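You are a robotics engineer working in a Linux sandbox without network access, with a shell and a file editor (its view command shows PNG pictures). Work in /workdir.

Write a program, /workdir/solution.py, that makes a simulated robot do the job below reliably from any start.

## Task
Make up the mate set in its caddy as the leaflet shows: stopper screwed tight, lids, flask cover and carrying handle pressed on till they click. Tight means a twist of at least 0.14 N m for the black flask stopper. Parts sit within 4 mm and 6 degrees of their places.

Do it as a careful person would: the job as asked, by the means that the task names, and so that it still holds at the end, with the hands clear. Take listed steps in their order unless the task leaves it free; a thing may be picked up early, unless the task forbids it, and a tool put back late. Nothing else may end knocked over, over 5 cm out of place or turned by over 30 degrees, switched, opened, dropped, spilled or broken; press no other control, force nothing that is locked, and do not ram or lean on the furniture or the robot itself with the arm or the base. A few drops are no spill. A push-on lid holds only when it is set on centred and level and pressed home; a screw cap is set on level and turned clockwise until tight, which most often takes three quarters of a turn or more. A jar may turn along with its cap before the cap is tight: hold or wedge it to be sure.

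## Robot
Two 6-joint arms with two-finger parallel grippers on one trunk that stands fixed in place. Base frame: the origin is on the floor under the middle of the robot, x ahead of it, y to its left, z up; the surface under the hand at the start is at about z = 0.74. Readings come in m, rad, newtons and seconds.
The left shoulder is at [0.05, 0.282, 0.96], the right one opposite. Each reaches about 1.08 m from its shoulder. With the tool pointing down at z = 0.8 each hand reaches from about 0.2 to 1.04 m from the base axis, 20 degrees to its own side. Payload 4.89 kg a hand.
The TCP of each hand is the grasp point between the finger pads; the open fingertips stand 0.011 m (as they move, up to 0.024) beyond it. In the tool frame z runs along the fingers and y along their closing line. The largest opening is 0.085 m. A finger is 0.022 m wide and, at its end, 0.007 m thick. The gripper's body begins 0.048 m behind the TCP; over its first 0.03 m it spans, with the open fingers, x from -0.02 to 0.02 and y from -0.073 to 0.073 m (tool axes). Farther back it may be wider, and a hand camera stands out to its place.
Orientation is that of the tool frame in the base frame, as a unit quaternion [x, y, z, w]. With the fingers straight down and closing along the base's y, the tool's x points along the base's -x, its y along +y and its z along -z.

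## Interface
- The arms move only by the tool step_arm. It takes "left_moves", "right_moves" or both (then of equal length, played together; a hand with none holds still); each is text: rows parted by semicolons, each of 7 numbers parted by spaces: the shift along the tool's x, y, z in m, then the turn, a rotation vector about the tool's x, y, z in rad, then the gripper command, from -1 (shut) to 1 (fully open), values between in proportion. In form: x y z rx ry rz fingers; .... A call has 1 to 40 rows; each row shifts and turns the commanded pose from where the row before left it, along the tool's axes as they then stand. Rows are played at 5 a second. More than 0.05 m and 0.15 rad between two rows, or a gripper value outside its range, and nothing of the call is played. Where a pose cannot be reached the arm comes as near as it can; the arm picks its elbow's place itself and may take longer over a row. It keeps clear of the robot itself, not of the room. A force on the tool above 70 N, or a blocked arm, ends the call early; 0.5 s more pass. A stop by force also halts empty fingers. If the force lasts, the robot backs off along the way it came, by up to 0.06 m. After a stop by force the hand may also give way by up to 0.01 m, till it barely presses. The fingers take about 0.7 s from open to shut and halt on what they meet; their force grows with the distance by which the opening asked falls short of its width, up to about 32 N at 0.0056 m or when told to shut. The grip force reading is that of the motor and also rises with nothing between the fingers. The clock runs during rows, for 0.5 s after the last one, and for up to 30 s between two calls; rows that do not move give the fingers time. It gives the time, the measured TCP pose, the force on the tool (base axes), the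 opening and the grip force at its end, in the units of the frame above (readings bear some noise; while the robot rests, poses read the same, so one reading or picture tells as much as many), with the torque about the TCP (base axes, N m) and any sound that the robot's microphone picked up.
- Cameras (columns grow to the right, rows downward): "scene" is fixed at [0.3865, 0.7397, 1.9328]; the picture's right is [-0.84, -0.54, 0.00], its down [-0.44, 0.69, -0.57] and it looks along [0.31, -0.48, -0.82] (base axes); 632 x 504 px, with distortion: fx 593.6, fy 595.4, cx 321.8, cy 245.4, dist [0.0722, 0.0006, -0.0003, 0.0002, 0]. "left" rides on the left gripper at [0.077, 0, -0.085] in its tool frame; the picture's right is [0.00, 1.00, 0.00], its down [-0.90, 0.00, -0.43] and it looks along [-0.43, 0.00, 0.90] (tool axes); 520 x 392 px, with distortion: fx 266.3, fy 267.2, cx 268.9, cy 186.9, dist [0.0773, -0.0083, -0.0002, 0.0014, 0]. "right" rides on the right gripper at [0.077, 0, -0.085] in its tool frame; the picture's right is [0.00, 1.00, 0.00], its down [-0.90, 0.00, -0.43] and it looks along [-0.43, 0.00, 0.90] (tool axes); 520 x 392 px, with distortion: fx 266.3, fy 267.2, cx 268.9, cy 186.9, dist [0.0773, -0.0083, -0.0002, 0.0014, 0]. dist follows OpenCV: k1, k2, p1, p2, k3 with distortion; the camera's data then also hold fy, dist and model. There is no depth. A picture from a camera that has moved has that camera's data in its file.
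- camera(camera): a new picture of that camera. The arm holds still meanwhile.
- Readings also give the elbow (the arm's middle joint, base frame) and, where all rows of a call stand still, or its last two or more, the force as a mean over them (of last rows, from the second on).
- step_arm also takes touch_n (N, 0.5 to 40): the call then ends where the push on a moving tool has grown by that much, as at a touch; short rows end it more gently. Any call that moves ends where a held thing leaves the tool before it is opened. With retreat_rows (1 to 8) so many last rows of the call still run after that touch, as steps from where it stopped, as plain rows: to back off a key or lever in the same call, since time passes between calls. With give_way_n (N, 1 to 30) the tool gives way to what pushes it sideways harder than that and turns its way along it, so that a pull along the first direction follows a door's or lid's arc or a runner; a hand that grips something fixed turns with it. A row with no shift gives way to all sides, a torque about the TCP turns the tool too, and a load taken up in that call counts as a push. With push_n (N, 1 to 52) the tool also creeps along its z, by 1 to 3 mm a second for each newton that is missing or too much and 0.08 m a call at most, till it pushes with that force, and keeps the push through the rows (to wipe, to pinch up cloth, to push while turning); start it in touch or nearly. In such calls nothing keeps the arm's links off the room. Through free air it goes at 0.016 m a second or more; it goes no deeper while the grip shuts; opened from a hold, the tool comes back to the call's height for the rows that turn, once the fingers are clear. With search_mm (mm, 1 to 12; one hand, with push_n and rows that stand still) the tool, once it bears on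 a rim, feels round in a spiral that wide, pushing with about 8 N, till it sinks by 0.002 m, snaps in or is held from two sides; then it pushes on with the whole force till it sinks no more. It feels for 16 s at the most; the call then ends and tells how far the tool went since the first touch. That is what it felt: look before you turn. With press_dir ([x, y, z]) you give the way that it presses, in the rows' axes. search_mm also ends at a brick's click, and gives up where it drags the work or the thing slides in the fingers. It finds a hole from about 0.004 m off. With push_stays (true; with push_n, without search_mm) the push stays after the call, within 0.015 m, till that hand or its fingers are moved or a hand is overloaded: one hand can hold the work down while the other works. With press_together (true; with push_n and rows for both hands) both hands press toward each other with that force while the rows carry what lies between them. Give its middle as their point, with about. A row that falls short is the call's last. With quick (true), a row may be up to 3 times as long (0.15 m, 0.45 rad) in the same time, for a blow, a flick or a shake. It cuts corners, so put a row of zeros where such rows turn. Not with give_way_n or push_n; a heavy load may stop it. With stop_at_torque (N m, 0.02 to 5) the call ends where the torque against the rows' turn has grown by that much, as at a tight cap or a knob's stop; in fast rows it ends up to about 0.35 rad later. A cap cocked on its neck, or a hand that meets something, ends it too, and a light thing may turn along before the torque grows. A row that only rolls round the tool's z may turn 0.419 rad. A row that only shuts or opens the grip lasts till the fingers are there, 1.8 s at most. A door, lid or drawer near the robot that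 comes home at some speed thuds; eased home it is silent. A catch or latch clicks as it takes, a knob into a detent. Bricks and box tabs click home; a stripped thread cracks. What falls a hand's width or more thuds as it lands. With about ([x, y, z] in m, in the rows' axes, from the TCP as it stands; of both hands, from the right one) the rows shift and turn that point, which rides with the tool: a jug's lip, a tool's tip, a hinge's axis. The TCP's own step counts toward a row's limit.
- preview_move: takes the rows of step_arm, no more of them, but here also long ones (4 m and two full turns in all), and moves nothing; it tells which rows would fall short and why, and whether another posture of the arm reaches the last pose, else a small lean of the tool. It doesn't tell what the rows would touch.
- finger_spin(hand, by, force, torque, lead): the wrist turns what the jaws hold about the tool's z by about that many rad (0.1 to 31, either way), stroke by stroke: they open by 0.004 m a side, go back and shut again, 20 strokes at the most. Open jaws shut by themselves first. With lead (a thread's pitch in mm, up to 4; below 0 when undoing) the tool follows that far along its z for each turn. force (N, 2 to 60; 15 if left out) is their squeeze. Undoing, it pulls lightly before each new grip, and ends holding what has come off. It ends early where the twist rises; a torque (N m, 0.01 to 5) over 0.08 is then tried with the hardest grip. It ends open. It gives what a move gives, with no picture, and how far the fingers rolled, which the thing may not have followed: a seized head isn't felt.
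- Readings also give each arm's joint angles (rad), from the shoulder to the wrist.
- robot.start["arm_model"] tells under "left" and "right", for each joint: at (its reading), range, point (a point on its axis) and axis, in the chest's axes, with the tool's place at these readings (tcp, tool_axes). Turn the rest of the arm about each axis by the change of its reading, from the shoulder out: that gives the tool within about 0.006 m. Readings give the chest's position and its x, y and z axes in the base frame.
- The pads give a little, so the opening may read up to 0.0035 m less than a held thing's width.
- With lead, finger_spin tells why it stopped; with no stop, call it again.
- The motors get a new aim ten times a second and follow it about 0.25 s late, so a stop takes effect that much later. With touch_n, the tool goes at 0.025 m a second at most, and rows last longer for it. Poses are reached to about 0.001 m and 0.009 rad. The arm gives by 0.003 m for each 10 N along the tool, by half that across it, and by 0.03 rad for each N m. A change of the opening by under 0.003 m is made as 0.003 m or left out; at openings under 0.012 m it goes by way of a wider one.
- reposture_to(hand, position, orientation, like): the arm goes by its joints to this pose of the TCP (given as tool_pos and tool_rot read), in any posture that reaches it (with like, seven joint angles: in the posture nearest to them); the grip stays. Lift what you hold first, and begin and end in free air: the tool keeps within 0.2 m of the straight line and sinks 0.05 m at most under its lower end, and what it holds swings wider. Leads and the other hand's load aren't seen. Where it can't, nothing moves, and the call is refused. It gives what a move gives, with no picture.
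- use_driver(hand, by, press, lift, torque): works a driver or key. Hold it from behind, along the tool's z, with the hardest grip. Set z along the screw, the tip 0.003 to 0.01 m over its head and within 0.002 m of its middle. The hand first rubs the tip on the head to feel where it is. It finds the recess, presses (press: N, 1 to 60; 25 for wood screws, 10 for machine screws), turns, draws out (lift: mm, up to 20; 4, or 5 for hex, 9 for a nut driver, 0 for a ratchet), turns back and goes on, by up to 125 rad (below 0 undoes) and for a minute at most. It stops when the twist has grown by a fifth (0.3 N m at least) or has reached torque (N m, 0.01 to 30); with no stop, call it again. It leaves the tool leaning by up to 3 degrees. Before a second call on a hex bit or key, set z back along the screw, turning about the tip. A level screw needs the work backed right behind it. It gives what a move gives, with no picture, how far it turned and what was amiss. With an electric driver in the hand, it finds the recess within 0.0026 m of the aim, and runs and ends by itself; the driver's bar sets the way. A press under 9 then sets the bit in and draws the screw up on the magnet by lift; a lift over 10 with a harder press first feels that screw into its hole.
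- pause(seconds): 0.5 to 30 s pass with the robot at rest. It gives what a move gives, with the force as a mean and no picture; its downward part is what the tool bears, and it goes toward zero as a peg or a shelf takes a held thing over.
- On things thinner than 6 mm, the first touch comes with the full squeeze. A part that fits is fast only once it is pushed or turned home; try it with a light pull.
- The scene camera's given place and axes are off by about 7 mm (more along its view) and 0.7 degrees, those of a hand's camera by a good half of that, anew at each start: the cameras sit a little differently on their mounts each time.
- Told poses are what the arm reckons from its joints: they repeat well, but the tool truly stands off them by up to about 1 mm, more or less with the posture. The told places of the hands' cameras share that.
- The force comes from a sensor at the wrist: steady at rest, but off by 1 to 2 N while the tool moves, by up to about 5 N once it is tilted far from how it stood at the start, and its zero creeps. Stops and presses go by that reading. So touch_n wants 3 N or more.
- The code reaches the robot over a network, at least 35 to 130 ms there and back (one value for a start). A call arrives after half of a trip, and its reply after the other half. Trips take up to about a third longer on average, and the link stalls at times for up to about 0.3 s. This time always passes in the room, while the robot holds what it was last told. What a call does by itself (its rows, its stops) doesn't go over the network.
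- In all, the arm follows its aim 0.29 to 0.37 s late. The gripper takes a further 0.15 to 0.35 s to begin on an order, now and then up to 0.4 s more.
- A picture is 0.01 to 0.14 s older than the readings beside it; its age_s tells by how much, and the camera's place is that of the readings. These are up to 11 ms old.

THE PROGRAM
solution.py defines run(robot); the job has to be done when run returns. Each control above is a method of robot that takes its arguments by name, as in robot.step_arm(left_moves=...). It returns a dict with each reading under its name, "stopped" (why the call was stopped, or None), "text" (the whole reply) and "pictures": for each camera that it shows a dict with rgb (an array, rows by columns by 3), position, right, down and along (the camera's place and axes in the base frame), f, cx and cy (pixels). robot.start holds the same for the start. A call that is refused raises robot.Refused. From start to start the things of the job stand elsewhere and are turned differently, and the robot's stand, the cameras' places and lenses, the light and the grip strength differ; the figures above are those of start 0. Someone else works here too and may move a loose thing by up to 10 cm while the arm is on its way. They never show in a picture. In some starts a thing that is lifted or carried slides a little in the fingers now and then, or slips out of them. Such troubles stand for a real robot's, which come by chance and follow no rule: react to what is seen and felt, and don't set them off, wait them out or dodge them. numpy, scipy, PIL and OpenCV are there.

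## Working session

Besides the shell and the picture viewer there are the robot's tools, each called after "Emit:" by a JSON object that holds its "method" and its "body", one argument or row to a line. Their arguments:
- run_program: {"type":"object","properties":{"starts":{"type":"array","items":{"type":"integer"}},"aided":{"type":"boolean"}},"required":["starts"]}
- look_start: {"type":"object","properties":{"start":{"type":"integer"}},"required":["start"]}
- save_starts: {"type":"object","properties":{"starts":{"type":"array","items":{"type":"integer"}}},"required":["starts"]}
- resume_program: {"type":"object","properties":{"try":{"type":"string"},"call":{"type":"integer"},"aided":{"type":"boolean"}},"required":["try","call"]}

Start 0 reads:
t: 0.0
left_tool_pos: [0.5928, 0.2468, 1.056]
left_tool_rot: [0.002, 1.0, 0.0, -0.001]
left_force: [0.0, 0.0, 0.0]
left_moment: [0.0, 0.0, 0.0]
left_gripper_width: 0.0853
left_gripper_force: 0.0
left_joint angles: [0.072, 0.145, 0.0, 1.637, 1.78, 1.571, 0.07]
left_elbow: [0.1209, 0.4093, 1.381]
right_tool_pos: [0.72, -0.2652, 0.9896]
right_tool_rot: [0.001, 1.0, 0.0, 0.0]
right_force: [0.0, 0.0, 0.0]
right_moment: [0.0, 0.0, 0.0]
right_gripper_width: 0.0853
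right_gripper_force: 0.2
right_joint angles: [0.031, 0.459, 0.0, 1.395, 1.854, 1.571, 0.033]
right_elbow: [0.2481, -0.407, 1.3409]
chest position: [-0.0001, 0.0001, 0.9598]
chest axes: [[1.0, -0.0004, 0.0], [0.0004, 1.0, 0.0], [0.0, 0.0, 1.0]]
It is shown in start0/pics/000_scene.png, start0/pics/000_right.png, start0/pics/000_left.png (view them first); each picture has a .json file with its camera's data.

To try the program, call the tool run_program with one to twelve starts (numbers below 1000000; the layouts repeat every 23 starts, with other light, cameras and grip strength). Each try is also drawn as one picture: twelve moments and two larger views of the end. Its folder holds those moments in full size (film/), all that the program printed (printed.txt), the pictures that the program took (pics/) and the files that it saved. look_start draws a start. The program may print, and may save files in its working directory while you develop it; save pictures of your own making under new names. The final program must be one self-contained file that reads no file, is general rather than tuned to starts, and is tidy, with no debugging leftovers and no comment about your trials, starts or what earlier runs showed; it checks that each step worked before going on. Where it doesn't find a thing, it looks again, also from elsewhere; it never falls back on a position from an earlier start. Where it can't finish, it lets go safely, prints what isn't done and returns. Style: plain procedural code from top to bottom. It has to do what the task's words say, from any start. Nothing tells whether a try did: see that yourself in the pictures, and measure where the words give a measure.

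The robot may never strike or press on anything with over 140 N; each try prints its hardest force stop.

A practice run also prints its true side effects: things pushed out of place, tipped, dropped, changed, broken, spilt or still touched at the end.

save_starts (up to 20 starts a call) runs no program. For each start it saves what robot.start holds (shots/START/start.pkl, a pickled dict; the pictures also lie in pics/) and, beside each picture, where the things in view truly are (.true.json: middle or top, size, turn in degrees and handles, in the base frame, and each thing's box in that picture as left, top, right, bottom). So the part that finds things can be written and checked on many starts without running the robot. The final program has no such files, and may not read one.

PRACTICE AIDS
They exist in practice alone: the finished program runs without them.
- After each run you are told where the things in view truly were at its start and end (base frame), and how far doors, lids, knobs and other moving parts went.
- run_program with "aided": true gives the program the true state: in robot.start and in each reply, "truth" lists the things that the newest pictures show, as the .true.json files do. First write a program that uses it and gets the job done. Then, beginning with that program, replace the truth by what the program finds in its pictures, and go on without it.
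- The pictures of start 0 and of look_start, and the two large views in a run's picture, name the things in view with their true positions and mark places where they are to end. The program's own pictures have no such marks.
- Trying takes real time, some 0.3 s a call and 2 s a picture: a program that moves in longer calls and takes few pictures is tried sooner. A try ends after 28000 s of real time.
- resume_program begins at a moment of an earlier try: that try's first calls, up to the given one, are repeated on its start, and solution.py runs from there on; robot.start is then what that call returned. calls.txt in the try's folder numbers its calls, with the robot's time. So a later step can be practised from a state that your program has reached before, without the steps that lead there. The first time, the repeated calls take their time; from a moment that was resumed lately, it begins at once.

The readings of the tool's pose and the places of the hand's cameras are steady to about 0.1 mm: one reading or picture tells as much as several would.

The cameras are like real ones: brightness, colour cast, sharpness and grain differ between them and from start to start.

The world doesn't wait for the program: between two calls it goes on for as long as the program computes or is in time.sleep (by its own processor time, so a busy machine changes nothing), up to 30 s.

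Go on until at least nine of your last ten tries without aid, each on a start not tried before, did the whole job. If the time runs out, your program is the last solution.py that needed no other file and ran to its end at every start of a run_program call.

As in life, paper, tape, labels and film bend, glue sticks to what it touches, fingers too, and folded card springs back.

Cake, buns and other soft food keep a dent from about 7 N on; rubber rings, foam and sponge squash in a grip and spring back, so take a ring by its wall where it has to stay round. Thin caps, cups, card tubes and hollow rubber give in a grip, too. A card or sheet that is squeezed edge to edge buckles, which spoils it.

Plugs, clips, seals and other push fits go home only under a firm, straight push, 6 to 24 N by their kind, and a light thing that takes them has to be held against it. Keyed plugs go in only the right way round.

```bash
cd /workdir; ls -laR . | head -50; for f in start0/pics/*.json; do echo $f; cat $f; echo; done; nproc; free -g; python3 -V
```

```text
.:
total 16
drwxr-xr-x  4 agent agent 4096 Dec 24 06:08 .
drwxr-xr-x 22 root  root  4096 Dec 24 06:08 ..
drwxr-xr-x  2 agent agent 4096 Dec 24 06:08 pics
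drwxr-xr-x  3 agent agent 4096 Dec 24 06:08 start0

./pics:
total 8
drwxr-xr-x 2 agent agent 4096 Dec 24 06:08 .
drwxr-xr-x 4 agent agent 4096 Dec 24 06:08 ..

./start0:
total 12
drwxr-xr-x 3 agent agent 4096 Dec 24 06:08 .
drwxr-xr-x 4 agent agent 4096 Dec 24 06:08 ..
drwxr-xr-x 2 agent agent 4096 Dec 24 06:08 pics

./start0/pics:
total 992
drwxr-xr-x 2 agent agent   4096 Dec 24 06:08 .
drwxr-xr-x 3 agent agent   4096 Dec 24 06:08 ..
-rw-r--r-- 1 agent agent    275 Jan  1  1970 000_left.json
-rw-r--r-- 1 agent agent 249991 Jan  1  1970 000_left.png
-rw-r--r-- 1 agent agent    276 Jan  1  1970 000_right.json
-rw-r--r-- 1 agent agent 299829 Jan  1  1970 000_right.png
-rw-r--r-- 1 agent agent    277 Jan  1  1970 000_scene.json
-rw-r--r-- 1 agent agent 434226 Jan  1  1970 000_scene.png
start0/pics/000_left.json
{"position": [0.5168, 0.2469, 1.1404], "right": [0.0015, 1.0, -0.0004], "down": [0.9034, -0.0012, 0.4289], "along": [0.4289, -0.001, -0.9033], "f": 266.3, "cx": 268.9, "cy": 186.9, "fy": 267.2, "dist": [0.0773, -0.0083, -0.0002, 0.0014, 0], "model": "radial", "age_s": 0.042}
start0/pics/000_right.json
{"position": [0.6425, -0.2646, 1.0752], "right": [-0.0008, 1.0, -0.0008], "down": [0.9027, 0.001, 0.4303], "along": [0.4303, -0.0004, -0.9027], "f": 266.3, "cx": 268.9, "cy": 186.9, "fy": 267.2, "dist": [0.0773, -0.0083, -0.0002, 0.0014, 0], "model": "radial", "age_s": 0.027}
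start0/pics/000_scene.json
{"position": [0.3865, 0.7397, 1.9328], "right": [-0.8406, -0.5416, 0.0], "down": [-0.4438, 0.6888, -0.5733], "along": [0.3105, -0.4819, -0.8194], "f": 593.6, "cx": 321.8, "cy": 245.4, "fy": 595.4, "dist": [0.0722, 0.0006, -0.0003, 0.0002, 0], "model": "radial", "age_s": 0.092}
2
               total        used        free      shared  buff/cache   available
Mem:               3           0           3           0           0           3
Swap:              0           0           0
Python 3.13.15
```

View /workdir/start0/pics/000_scene.png

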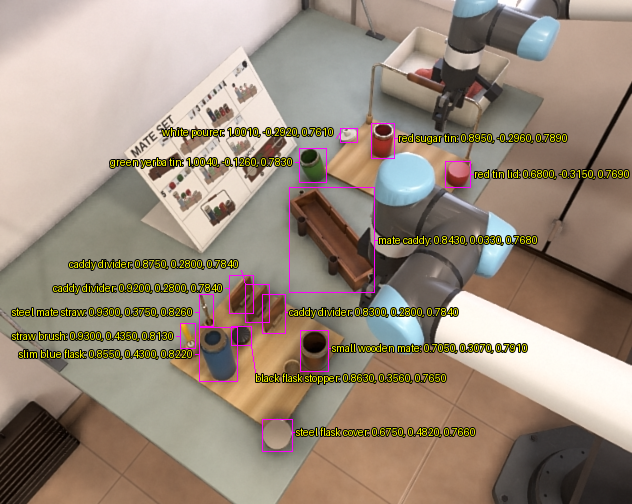

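View /workdir/start0/pics/000_right.png

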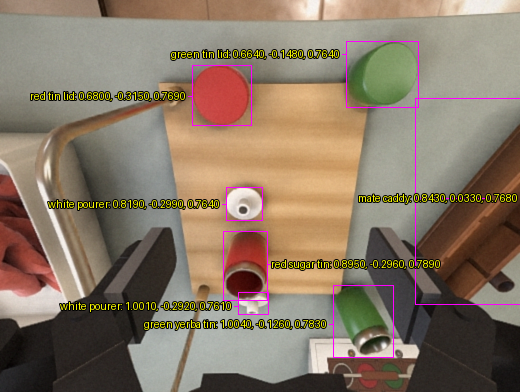

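View /workdir/start0/pics/000_left.png

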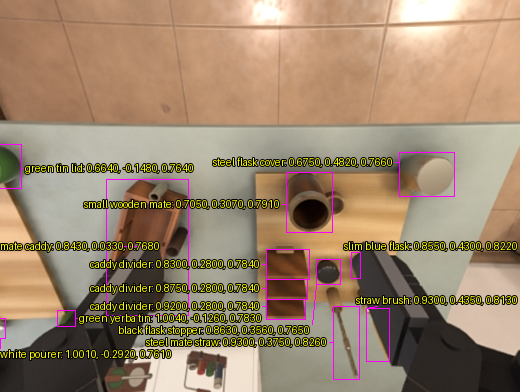

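Emit:
{"method": "save_starts", "body": {
  "starts": [0,1,2,3,4,5,6,7,8,9,10,11,12,13,14,15,16,17,18,19]
}}

```text
shots/0: start.pkl, pics/000_scene.true.json, pics/000_right.true.json, pics/000_left.true.json
shots/1: start.pkl, pics/000_scene.true.json, pics/000_right.true.json, pics/000_left.true.json
shots/2: start.pkl, pics/000_scene.true.json, pics/000_right.true.json, pics/000_left.true.json
shots/3: start.pkl, pics/000_scene.true.json, pics/000_right.true.json, pics/000_left.true.json
shots/4: start.pkl, pics/000_scene.true.json, pics/000_right.true.json, pics/000_left.true.json
shots/5: start.pkl, pics/000_scene.true.json, pics/000_right.true.json, pics/000_left.true.json
shots/6: start.pkl, pics/000_scene.true.json, pics/000_right.true.json, pics/000_left.true.json
shots/7: start.pkl, pics/000_scene.true.json, pics/000_right.true.json, pics/000_left.true.json
shots/8: start.pkl, pics/000_scene.true.json, pics/000_right.true.json, pics/000_left.true.json
shots/9: start.pkl, pics/000_scene.true.json, pics/000_right.true.json, pics/000_left.true.json
shots/10: start.pkl, pics/000_scene.true.json, pics/000_right.true.json, pics/000_left.true.json
shots/11: start.pkl, pics/000_scene.true.json, pics/000_right.true.json, pics/000_left.true.json
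shots/12: start.pkl, pics/000_scene.true.json, pics/000_right.true.json, pics/000_left.true.json
shots/13: start.pkl, pics/000_scene.true.json, pics/000_right.true.json, pics/000_left.true.json
shots/14: start.pkl, pics/000_scene.true.json, pics/000_right.true.json, pics/000_left.true.json
shots/15: start.pkl, pics/000_scene.true.json, pics/000_right.true.json, pics/000_left.true.json
shots/16: start.pkl, pics/000_scene.true.json, pics/000_right.true.json, pics/000_left.true.json
shots/17: start.pkl, pics/000_scene.true.json, pics/000_right.true.json, pics/000_left.true.json
shots/18: start.pkl, pics/000_scene.true.json, pics/000_right.true.json, pics/000_left.true.json
shots/19: start.pkl, pics/000_scene.true.json, pics/000_right.true.json, pics/000_left.true.json
```

Emit:
{"method": "save_starts", "body": {
  "starts": [20,21,22]
}}

```text
shots/20: start.pkl, pics/000_scene.true.json, pics/000_right.true.json, pics/000_left.true.json
shots/21: start.pkl, pics/000_scene.true.json, pics/000_right.true.json, pics/000_left.true.json
shots/22: start.pkl, pics/000_scene.true.json, pics/000_right.true.json, pics/000_left.true.json
```

```bash
cd /workdir; ls shots/0 shots/0/pics; cat shots/0/pics/000_scene.true.json; echo; python3 -c "
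import pickle,pprint
s=pickle.load(open('shots/0/start.pkl','rb'))
for k,v in s.items():
    if k=='pictures':
        for c,p in v.items(): print(c,{a:(b if a!='rgb' else b.shape) for a,b in p.items()})
    else: print(k); pprint.pprint(v,width=200)
"; pip list 2>/dev/null
```

```text
shots/0:
pics
start.pkl

shots/0/pics:
000_left.json
000_left.png
000_left.true.json
000_right.json
000_right.png
000_right.true.json
000_scene.json
000_scene.png
000_scene.true.json
{"time_s": 0.0, "things": [{"name": "mate caddy", "centre": [0.843, 0.033, 0.768], "size": [0.313, 0.101, 0.056], "yaw": 157.0, "tilt": 0, "foot_top_z": [0.74, 0.796], "box": [289, 187, 374, 292]}, {"name": "caddy divider", "centre": [0.83, 0.28, 0.784], "size": [0.006, 0.069, 0.066], "yaw": 0.0, "tilt": 0, "foot_top_z": [0.751, 0.817], "box": [262, 294, 285, 333]}, {"name": "caddy divider", "centre": [0.875, 0.28, 0.784], "size": [0.006, 0.069, 0.066], "yaw": 0.0, "tilt": 0, "foot_top_z": [0.751, 0.817], "box": [245, 284, 269, 322]}, {"name": "caddy divider", "centre": [0.92, 0.28, 0.784], "size": [0.006, 0.069, 0.066], "yaw": 0.0, "tilt": 0, "foot_top_z": [0.751, 0.817], "box": [229, 275, 253, 313]}, {"name": "slim blue flask", "centre": [0.855, 0.43, 0.822], "size": [0.056, 0.056, 0.142], "yaw": -90.0, "tilt": 0, "foot_top_z": [0.751, 0.893], "box": [199, 327, 237, 381]}, {"name": "small wooden mate", "centre": [0.705, 0.307, 0.791], "size": [0.058, 0.058, 0.08], "yaw": -102.0, "tilt": 0, "foot_top_z": [0.751, 0.831], "box": [300, 330, 328, 371]}, {"name": "steel mate straw", "centre": [0.93, 0.375, 0.826], "size": [0.014, 0.014, 0.15], "yaw": -90.0, "tilt": 0, "foot_top_z": [0.751, 0.901], "box": [199, 294, 213, 326]}, {"name": "straw brush", "centre": [0.93, 0.435, 0.813], "size": [0.014, 0.014, 0.125],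 "yaw": -90.0, "tilt": 0, "foot_top_z": [0.751, 0.876], "box": [180, 323, 195, 348]}, {"name": "green yerba tin", "centre": [1.004, -0.126, 0.783], "size": [0.057, 0.057, 0.076], "yaw": 135.0, "tilt": 14, "foot_top_z": [0.738, 0.828], "box": [299, 148, 326, 182]}, {"name": "white pourer", "centre": [1.001, -0.292, 0.761], "size": [0.05, 0.05, 0.026], "yaw": 1.0, "tilt": 23, "foot_top_z": [0.739, 0.782], "box": [340, 128, 357, 142]}, {"name": "red sugar tin", "centre": [0.895, -0.296, 0.789], "size": [0.057, 0.057, 0.076], "yaw": 83.0, "tilt": 0, "foot_top_z": [0.751, 0.827], "box": [371, 123, 394, 158]}, {"name": "white pourer", "centre": [0.819, -0.299, 0.764], "size": [0.05, 0.05, 0.026], "yaw": -70.0, "tilt": 0, "foot_top_z": [0.751, 0.777]}, {"name": "black flask stopper", "centre": [0.863, 0.356, 0.765], "size": [0.04, 0.04, 0.029], "yaw": -65.0, "tilt": 0, "foot_top_z": [0.751, 0.78], "box": [231, 326, 251, 345]}, {"name": "steel flask cover", "centre": [0.675, 0.482, 0.766], "size": [0.057, 0.057, 0.04], "yaw": 125.0, "tilt": 13, "foot_top_z": [0.739, 0.793], "box": [262, 419, 292, 451]}, {"name": "green tin lid", "centre": [0.664, -0.148, 0.764], "size": [0.058, 0.058, 0.037], "yaw": 5.0, "tilt": 13, "foot_top_z": [0.737, 0.792]}, {"name": "red tin lid", "centre": [0.68, -0.315, 0.769], "size": [0.058, 0.058, 0.037], "yaw": -91.0, "tilt": 0, "foot_top_z": [0.751, 0.788], "box": [445, 161, 470, 187]}]}
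stopped
None
text
('t: 0.0\n'
 'left_tool_pos: [0.5928, 0.2468, 1.056]\n'
 'left_tool_rot: [0.002, 1.0, 0.0, -0.001]\n'
 'left_force: [0.0, 0.0, 0.0]\n'
 'left_moment: [0.0, 0.0, 0.0]\n'
 'left_gripper_width: 0.0853\n'
 'left_gripper_force: 0.0\n'
 'left_joint angles: [0.072, 0.145, 0.0, 1.637, 1.78, 1.571, 0.07]\n'
 'left_elbow: [0.1209, 0.4093, 1.381]\n'
 'right_tool_pos: [0.72, -0.2652, 0.9896]\n'
 'right_tool_rot: [0.001, 1.0, 0.0, 0.0]\n'
 'right_force: [0.0, 0.0, 0.0]\n'
 'right_moment: [0.0, 0.0, 0.0]\n'
 'right_gripper_width: 0.0853\n'
 'right_gripper_force: 0.2\n'
 'right_joint angles: [0.031, 0.459, 0.0, 1.395, 1.854, 1.571, 0.033]\n'
 'right_elbow: [0.2481, -0.407, 1.3409]\n'
 'chest position: [-0.0001, 0.0001, 0.9598]\n'
 'chest axes: [[1.0, -0.0004, 0.0], [0.0004, 1.0, 0.0], [0.0, 0.0, 1.0]]')
t
0.0
left_tool_pos
[0.5928, 0.2468, 1.056]
left_tool_rot
[0.002, 1.0, 0.0, -0.001]
left_force
[0.0, 0.0, 0.0]
left_moment
[0.0, 0.0, 0.0]
left_gripper_width
0.0853
left_gripper_force
0.0
left_joint angles
[0.072, 0.145, 0.0, 1.637, 1.78, 1.571, 0.07]
left_elbow
[0.1209, 0.4093, 1.381]
right_tool_pos
[0.72, -0.2652, 0.9896]
right_tool_rot
[0.001, 1.0, 0.0, 0.0]
right_force
[0.0, 0.0, 0.0]
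right_moment
[0.0, 0.0, 0.0]
right_gripper_width
0.0853
right_gripper_force
0.2
right_joint angles
[0.031, 0.459, 0.0, 1.395, 1.854, 1.571, 0.033]
right_elbow
[0.2481, -0.407, 1.3409]
chest position
[-0.0001, 0.0001, 0.9598]
chest axes
[[1.0, -0.0004, 0.0], [0.0004, 1.0, 0.0], [0.0, 0.0, 1.0]]
scene {'position': array([0.3865, 0.7397, 1.9328]), 'right': array([-0.8406, -0.5416,  0.    ]), 'down': array([-0.4438,  0.6888, -0.5733]), 'along': array([ 0.3105, -0.4819, -0.8194]), 'f': 593.6, 'cx': 321.8, 'cy': 245.4, 'fy': 595.4, 'dist': array([ 0.0722,  0.0006, -0.0003,  0.0002,  0.    ]), 'model': 'radial', 'age_s': 0.092, 'rgb': (504, 632, 3)}
right {'position': array([ 0.6425, -0.2646,  1.0752]), 'right': array([-8.e-04,  1.e+00, -8.e-04]), 'down': array([0.9027, 0.001 , 0.4303]), 'along': array([ 4.303e-01, -4.000e-04, -9.027e-01]), 'f': 266.3, 'cx': 268.9, 'cy': 186.9, 'fy': 267.2, 'dist': array([ 0.0773, -0.0083, -0.0002,  0.0014,  0.    ]), 'model': 'radial', 'age_s': 0.027, 'rgb': (392, 520, 3)}
left {'position': array([0.5168, 0.2469, 1.1404]), 'right': array([ 1.5e-03,  1.0e+00, -4.0e-04]), 'down': array([ 0.9034, -0.0012,  0.4289]), 'along': array([ 0.4289, -0.001 , -0.9033]), 'f': 266.3, 'cx': 268.9, 'cy': 186.9, 'fy': 267.2, 'dist': array([ 0.0773, -0.0083, -0.0002,  0.0014,  0.    ]), 'model': 'radial', 'age_s': 0.042, 'rgb': (392, 520, 3)}
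arm_model
{'left': {'at': [0.07208, 0.14434, 0.0, 1.63799, 1.78041, 1.57062, 0.06912],
          'axis': [[0.0, 0.0, -1.0], [0.0721, 0.9974, 0.0], [0.0, 0.0, 0.0], [0.0721, 0.9974, 0.0], [-0.0721, -0.9974, 0.0], [0.9974, -0.0721, -0.0019], [0.0019, 0.0001, 1.0]],
          'point': [[0.06, 0.42, 0.0], [0.0501, 0.2824, 0.0], [0.0501, 0.2824, 0.0], [0.1204, 0.4086, 0.4206], [0.5027, 0.381, 0.3383], [0.4936, 0.2543, 0.3383], [0.5931, 0.2471, 0.2381]],
          'range': [[-2.96706, 2.96706], [-1.65806, 1.95477], [0.0, 0.0], [0.03491, 2.86234], [-1.15192, 4.76475], [-2.96706, 2.96706], [-3.05433, 3.05433]],
          'slides': [False, False, False, False, False, False, False],
          'tcp': [0.5929, 0.2471, 0.0961],
          'tool_axes': [[-1.0, 0.003, 0.0019], [0.003, 1.0, -0.0001], [-0.0019, -0.0001, -1.0]]},
 'right': {'at': [0.03194, 0.45902, 0.0, 1.39417, 1.85319, 1.57115, 0.03246],
           'axis': [[0.0, 0.0, 1.0], [-0.032, 0.9995, 0.0], [0.0, 0.0, 0.0], [-0.032, 0.9995, 0.0], [0.032, -0.9995, 0.0], [-0.9995, -0.032, 0.0002], [-0.0002, -0.0004, -1.0]],
           'point': [[0.06, -0.42, 0.0], [0.0556, -0.2821, 0.0], [0.0556, -0.2821, 0.0], [0.248, -0.407, 0.381], [0.6243, -0.3949, 0.2717], [0.6202, -0.268, 0.2717], [0.7202, -0.2648, 0.1717]],
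           'range': [[-2.96706, 2.96706], [-1.65806, 1.95477], [0.0, 0.0], [0.03491, 2.86234], [-1.15192, 4.76475], [-2.96706, 2.96706], [-3.05433, 3.05433]],
           'slides': [False, False, False, False, False, False, False],
           'tcp': [0.7201, -0.2649, 0.0296],
           'tool_axes': [[-1.0, 0.0005, 0.0002], [0.0005, 1.0, -0.0004], [-0.0002, -0.0004, -1.0]]}}
```

```bash
cd /workdir; mkdir -p v; python3 -c "
import pickle,numpy as np,cv2
from PIL import Image
ims=[]
for i in range(23):
    s=pickle.load(open(f'shots/{i}/start.pkl','rb'))
    im=s['pictures']['scene']['rgb'].copy()
    cv2.putText(im,str(i),(10,30),0,1,(255,255,0),2)
    ims.append(im); print(i,im.shape,s['pictures']['left']['rgb'].shape,s['pictures']['scene']['position'],s['pictures']['scene']['along'],s['pictures']['scene']['f'],s['pictures']['left']['f'],s['left_tool_pos'],s['right_tool_pos'],s['chest position'])
for k in range(4):
    sub=ims[k*6:k*6+6]
    while len(sub)<6: sub.append(np.zeros_like(ims[0]))
    sub=[cv2.resize(a,(632,504)) for a in sub]
    Image.fromarray(np.vstack([np.hstack(sub[:3]),np.hstack(sub[3:])])).save(f'v/sc{k}.png')
"
```

```text
0 (504, 632, 3) (392, 520, 3) [0.3865 0.7397 1.9328] [ 0.3105 -0.4819 -0.8194] 593.6 266.3 [0.5928, 0.2468, 1.056] [0.72, -0.2652, 0.9896] [-0.0001, 0.0001, 0.9598]
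1 (504, 632, 3) (392, 520, 3) [ 0.5686 -0.5631  1.6823] [ 0.1985  0.4624 -0.8642] 469.5 266.3 [0.7067, 0.3536, 1.0078] [0.5716, -0.1786, 1.075] [-0.0001, -0.0, 0.9599]
2 (504, 632, 3) (392, 520, 3) [0.6143 0.0173 1.9394] [ 0.2178  0.0543 -0.9745] 537.2 266.3 [0.6167, 0.3591, 1.0301] [0.6411, -0.087, 0.9898] [-0.0001, -0.0002, 0.9601]
3 (504, 632, 3) (392, 520, 3) [0.7158 0.5121 1.6527] [ 0.0806 -0.5137 -0.8542] 434.4 266.3 [0.6714, 0.3568, 1.0907] [0.622, -0.309, 1.0593] [-0.0001, 0.0, 0.96]
4 (504, 632, 3) (392, 520, 3) [0.4135 0.8465 1.9449] [ 0.2925 -0.4834 -0.8251] 637.3 266.3 [0.6042, 0.3733, 0.9979] [0.5571, -0.0687, 1.0397] [0.0001, -0.0, 0.9599]
5 (504, 632, 3) (392, 520, 3) [ 0.4597 -0.4397  1.51  ] [ 0.3997  0.5621 -0.7241] 517.1 266.3 [0.6351, 0.4751, 1.0943] [0.5587, -0.0525, 0.9932] [-0.0001, -0.0, 0.96]
6 (504, 632, 3) (392, 520, 3) [ 0.5079 -0.6041  1.6256] [ 0.3498  0.501  -0.7916] 454.0 266.3 [0.5064, 0.2406, 1.0827] [0.5267, -0.1915, 1.0652] [-0.0002, -0.0001, 0.9599]
7 (504, 632, 3) (392, 520, 3) [0.728  0.7676 1.6266] [ 0.0699 -0.5872 -0.8064] 467.4 266.3 [0.5557, 0.3221, 1.0685] [0.5422, -0.1422, 1.0985] [0.0002, 0.0, 0.9599]
8 (504, 632, 3) (392, 520, 3) [ 0.73   -0.6352  1.6351] [ 0.0649  0.548  -0.8339] 444.0 266.3 [0.6127, 0.2098, 1.0177] [0.6053, -0.2442, 1.093] [0.0001, -0.0001, 0.9599]
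9 (504, 632, 3) (392, 520, 3) [0.5169 0.5295 1.612 ] [ 0.2981 -0.5156 -0.8033] 470.0 266.3 [0.6246, 0.2572, 1.0057] [0.6596, -0.2715, 0.9994] [-0.0001, -0.0002, 0.9599]
10 (504, 632, 3) (392, 520, 3) [0.18   1.0424 1.613 ] [ 0.4922 -0.6842 -0.5381] 680.6 266.3 [0.5346, 0.1686, 1.0913] [0.691, -0.2879, 1.0293] [-0.0, 0.0, 0.9599]
11 (504, 632, 3) (392, 520, 3) [ 0.4976 -0.3384  1.7296] [ 0.3161  0.3415 -0.8851] 493.8 266.3 [0.5128, 0.3638, 1.0371] [0.5497, -0.1071, 1.046] [0.0001, 0.0001, 0.96]
12 (504, 632, 3) (392, 520, 3) [ 0.5581 -0.5247  1.6333] [ 0.2183  0.5849 -0.7812] 493.5 266.3 [0.5788, 0.449, 1.0012] [0.5424, -0.1383, 1.0888] [-0.0001, 0.0001, 0.96]
13 (504, 632, 3) (392, 520, 3) [0.6099 0.8716 1.3962] [ 0.2023 -0.7633 -0.6135] 577.1 266.3 [0.5214, 0.4389, 1.0657] [0.5568, -0.0634, 1.0236] [-0.0, 0.0, 0.9599]
14 (504, 632, 3) (392, 520, 3) [0.556  0.887  1.4824] [ 0.2115 -0.7235 -0.6572] 582.8 266.3 [0.5468, 0.316, 1.044] [0.5503, -0.1105, 1.0335] [0.0, -0.0, 0.9601]
15 (504, 632, 3) (392, 520, 3) [ 0.5722 -0.5879  1.6525] [ 0.2807  0.45   -0.8477] 470.6 266.3 [0.5726, 0.2615, 1.0851] [0.5166, -0.218, 1.0846] [0.0001, 0.0, 0.96]
16 (504, 632, 3) (392, 520, 3) [0.1521 0.6564 1.6643] [ 0.4469 -0.4632 -0.7654] 462.4 266.3 [0.3838, 0.6167, 1.0438] [0.6494, -0.2844, 1.0946] [0.0002, -0.0001, 0.96]
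17 (504, 632, 3) (392, 520, 3) [ 0.4848 -0.7233  1.3769] [ 0.4175  0.6794 -0.6034] 530.3 266.3 [0.6078, 0.3084, 1.0] [0.5331, -0.1743, 1.0384] [0.0001, 0.0001, 0.9599]
18 (504, 632, 3) (392, 520, 3) [0.2476 1.0962 1.8673] [ 0.3459 -0.6071 -0.7154] 660.6 266.3 [0.3672, 0.6513, 1.0099] [0.5296, -0.1825, 1.0077] [0.0, 0.0, 0.96]
19 (504, 632, 3) (392, 520, 3) [0.7278 0.5559 1.656 ] [ 0.1552 -0.5522 -0.8191] 468.2 266.3 [0.6513, 0.2367, 1.0863] [0.6624, -0.2338, 1.061] [0.0, -0.0002, 0.96]
20 (504, 632, 3) (392, 520, 3) [0.6025 1.1841 1.5975] [ 0.2052 -0.7838 -0.5861] 680.6 266.3 [0.5385, 0.3022, 1.0716] [0.5494, -0.1104, 1.0504] [0.0, -0.0, 0.96]
21 (504, 632, 3) (392, 520, 3) [0.3942 1.1867 1.6605] [ 0.2945 -0.7398 -0.6049] 680.6 266.3 [0.6085, 0.4004, 1.0901] [0.7011, -0.2397, 1.0153] [0.0001, -0.0, 0.9601]
22 (504, 632, 3) (392, 520, 3) [ 0.6163 -0.3199  1.7217] [ 0.2185  0.4362 -0.8729] 421.6 266.3 [0.6071, 0.4511, 1.0839] [0.6164, -0.1595, 0.9993] [0.0, -0.0001, 0.96]
```

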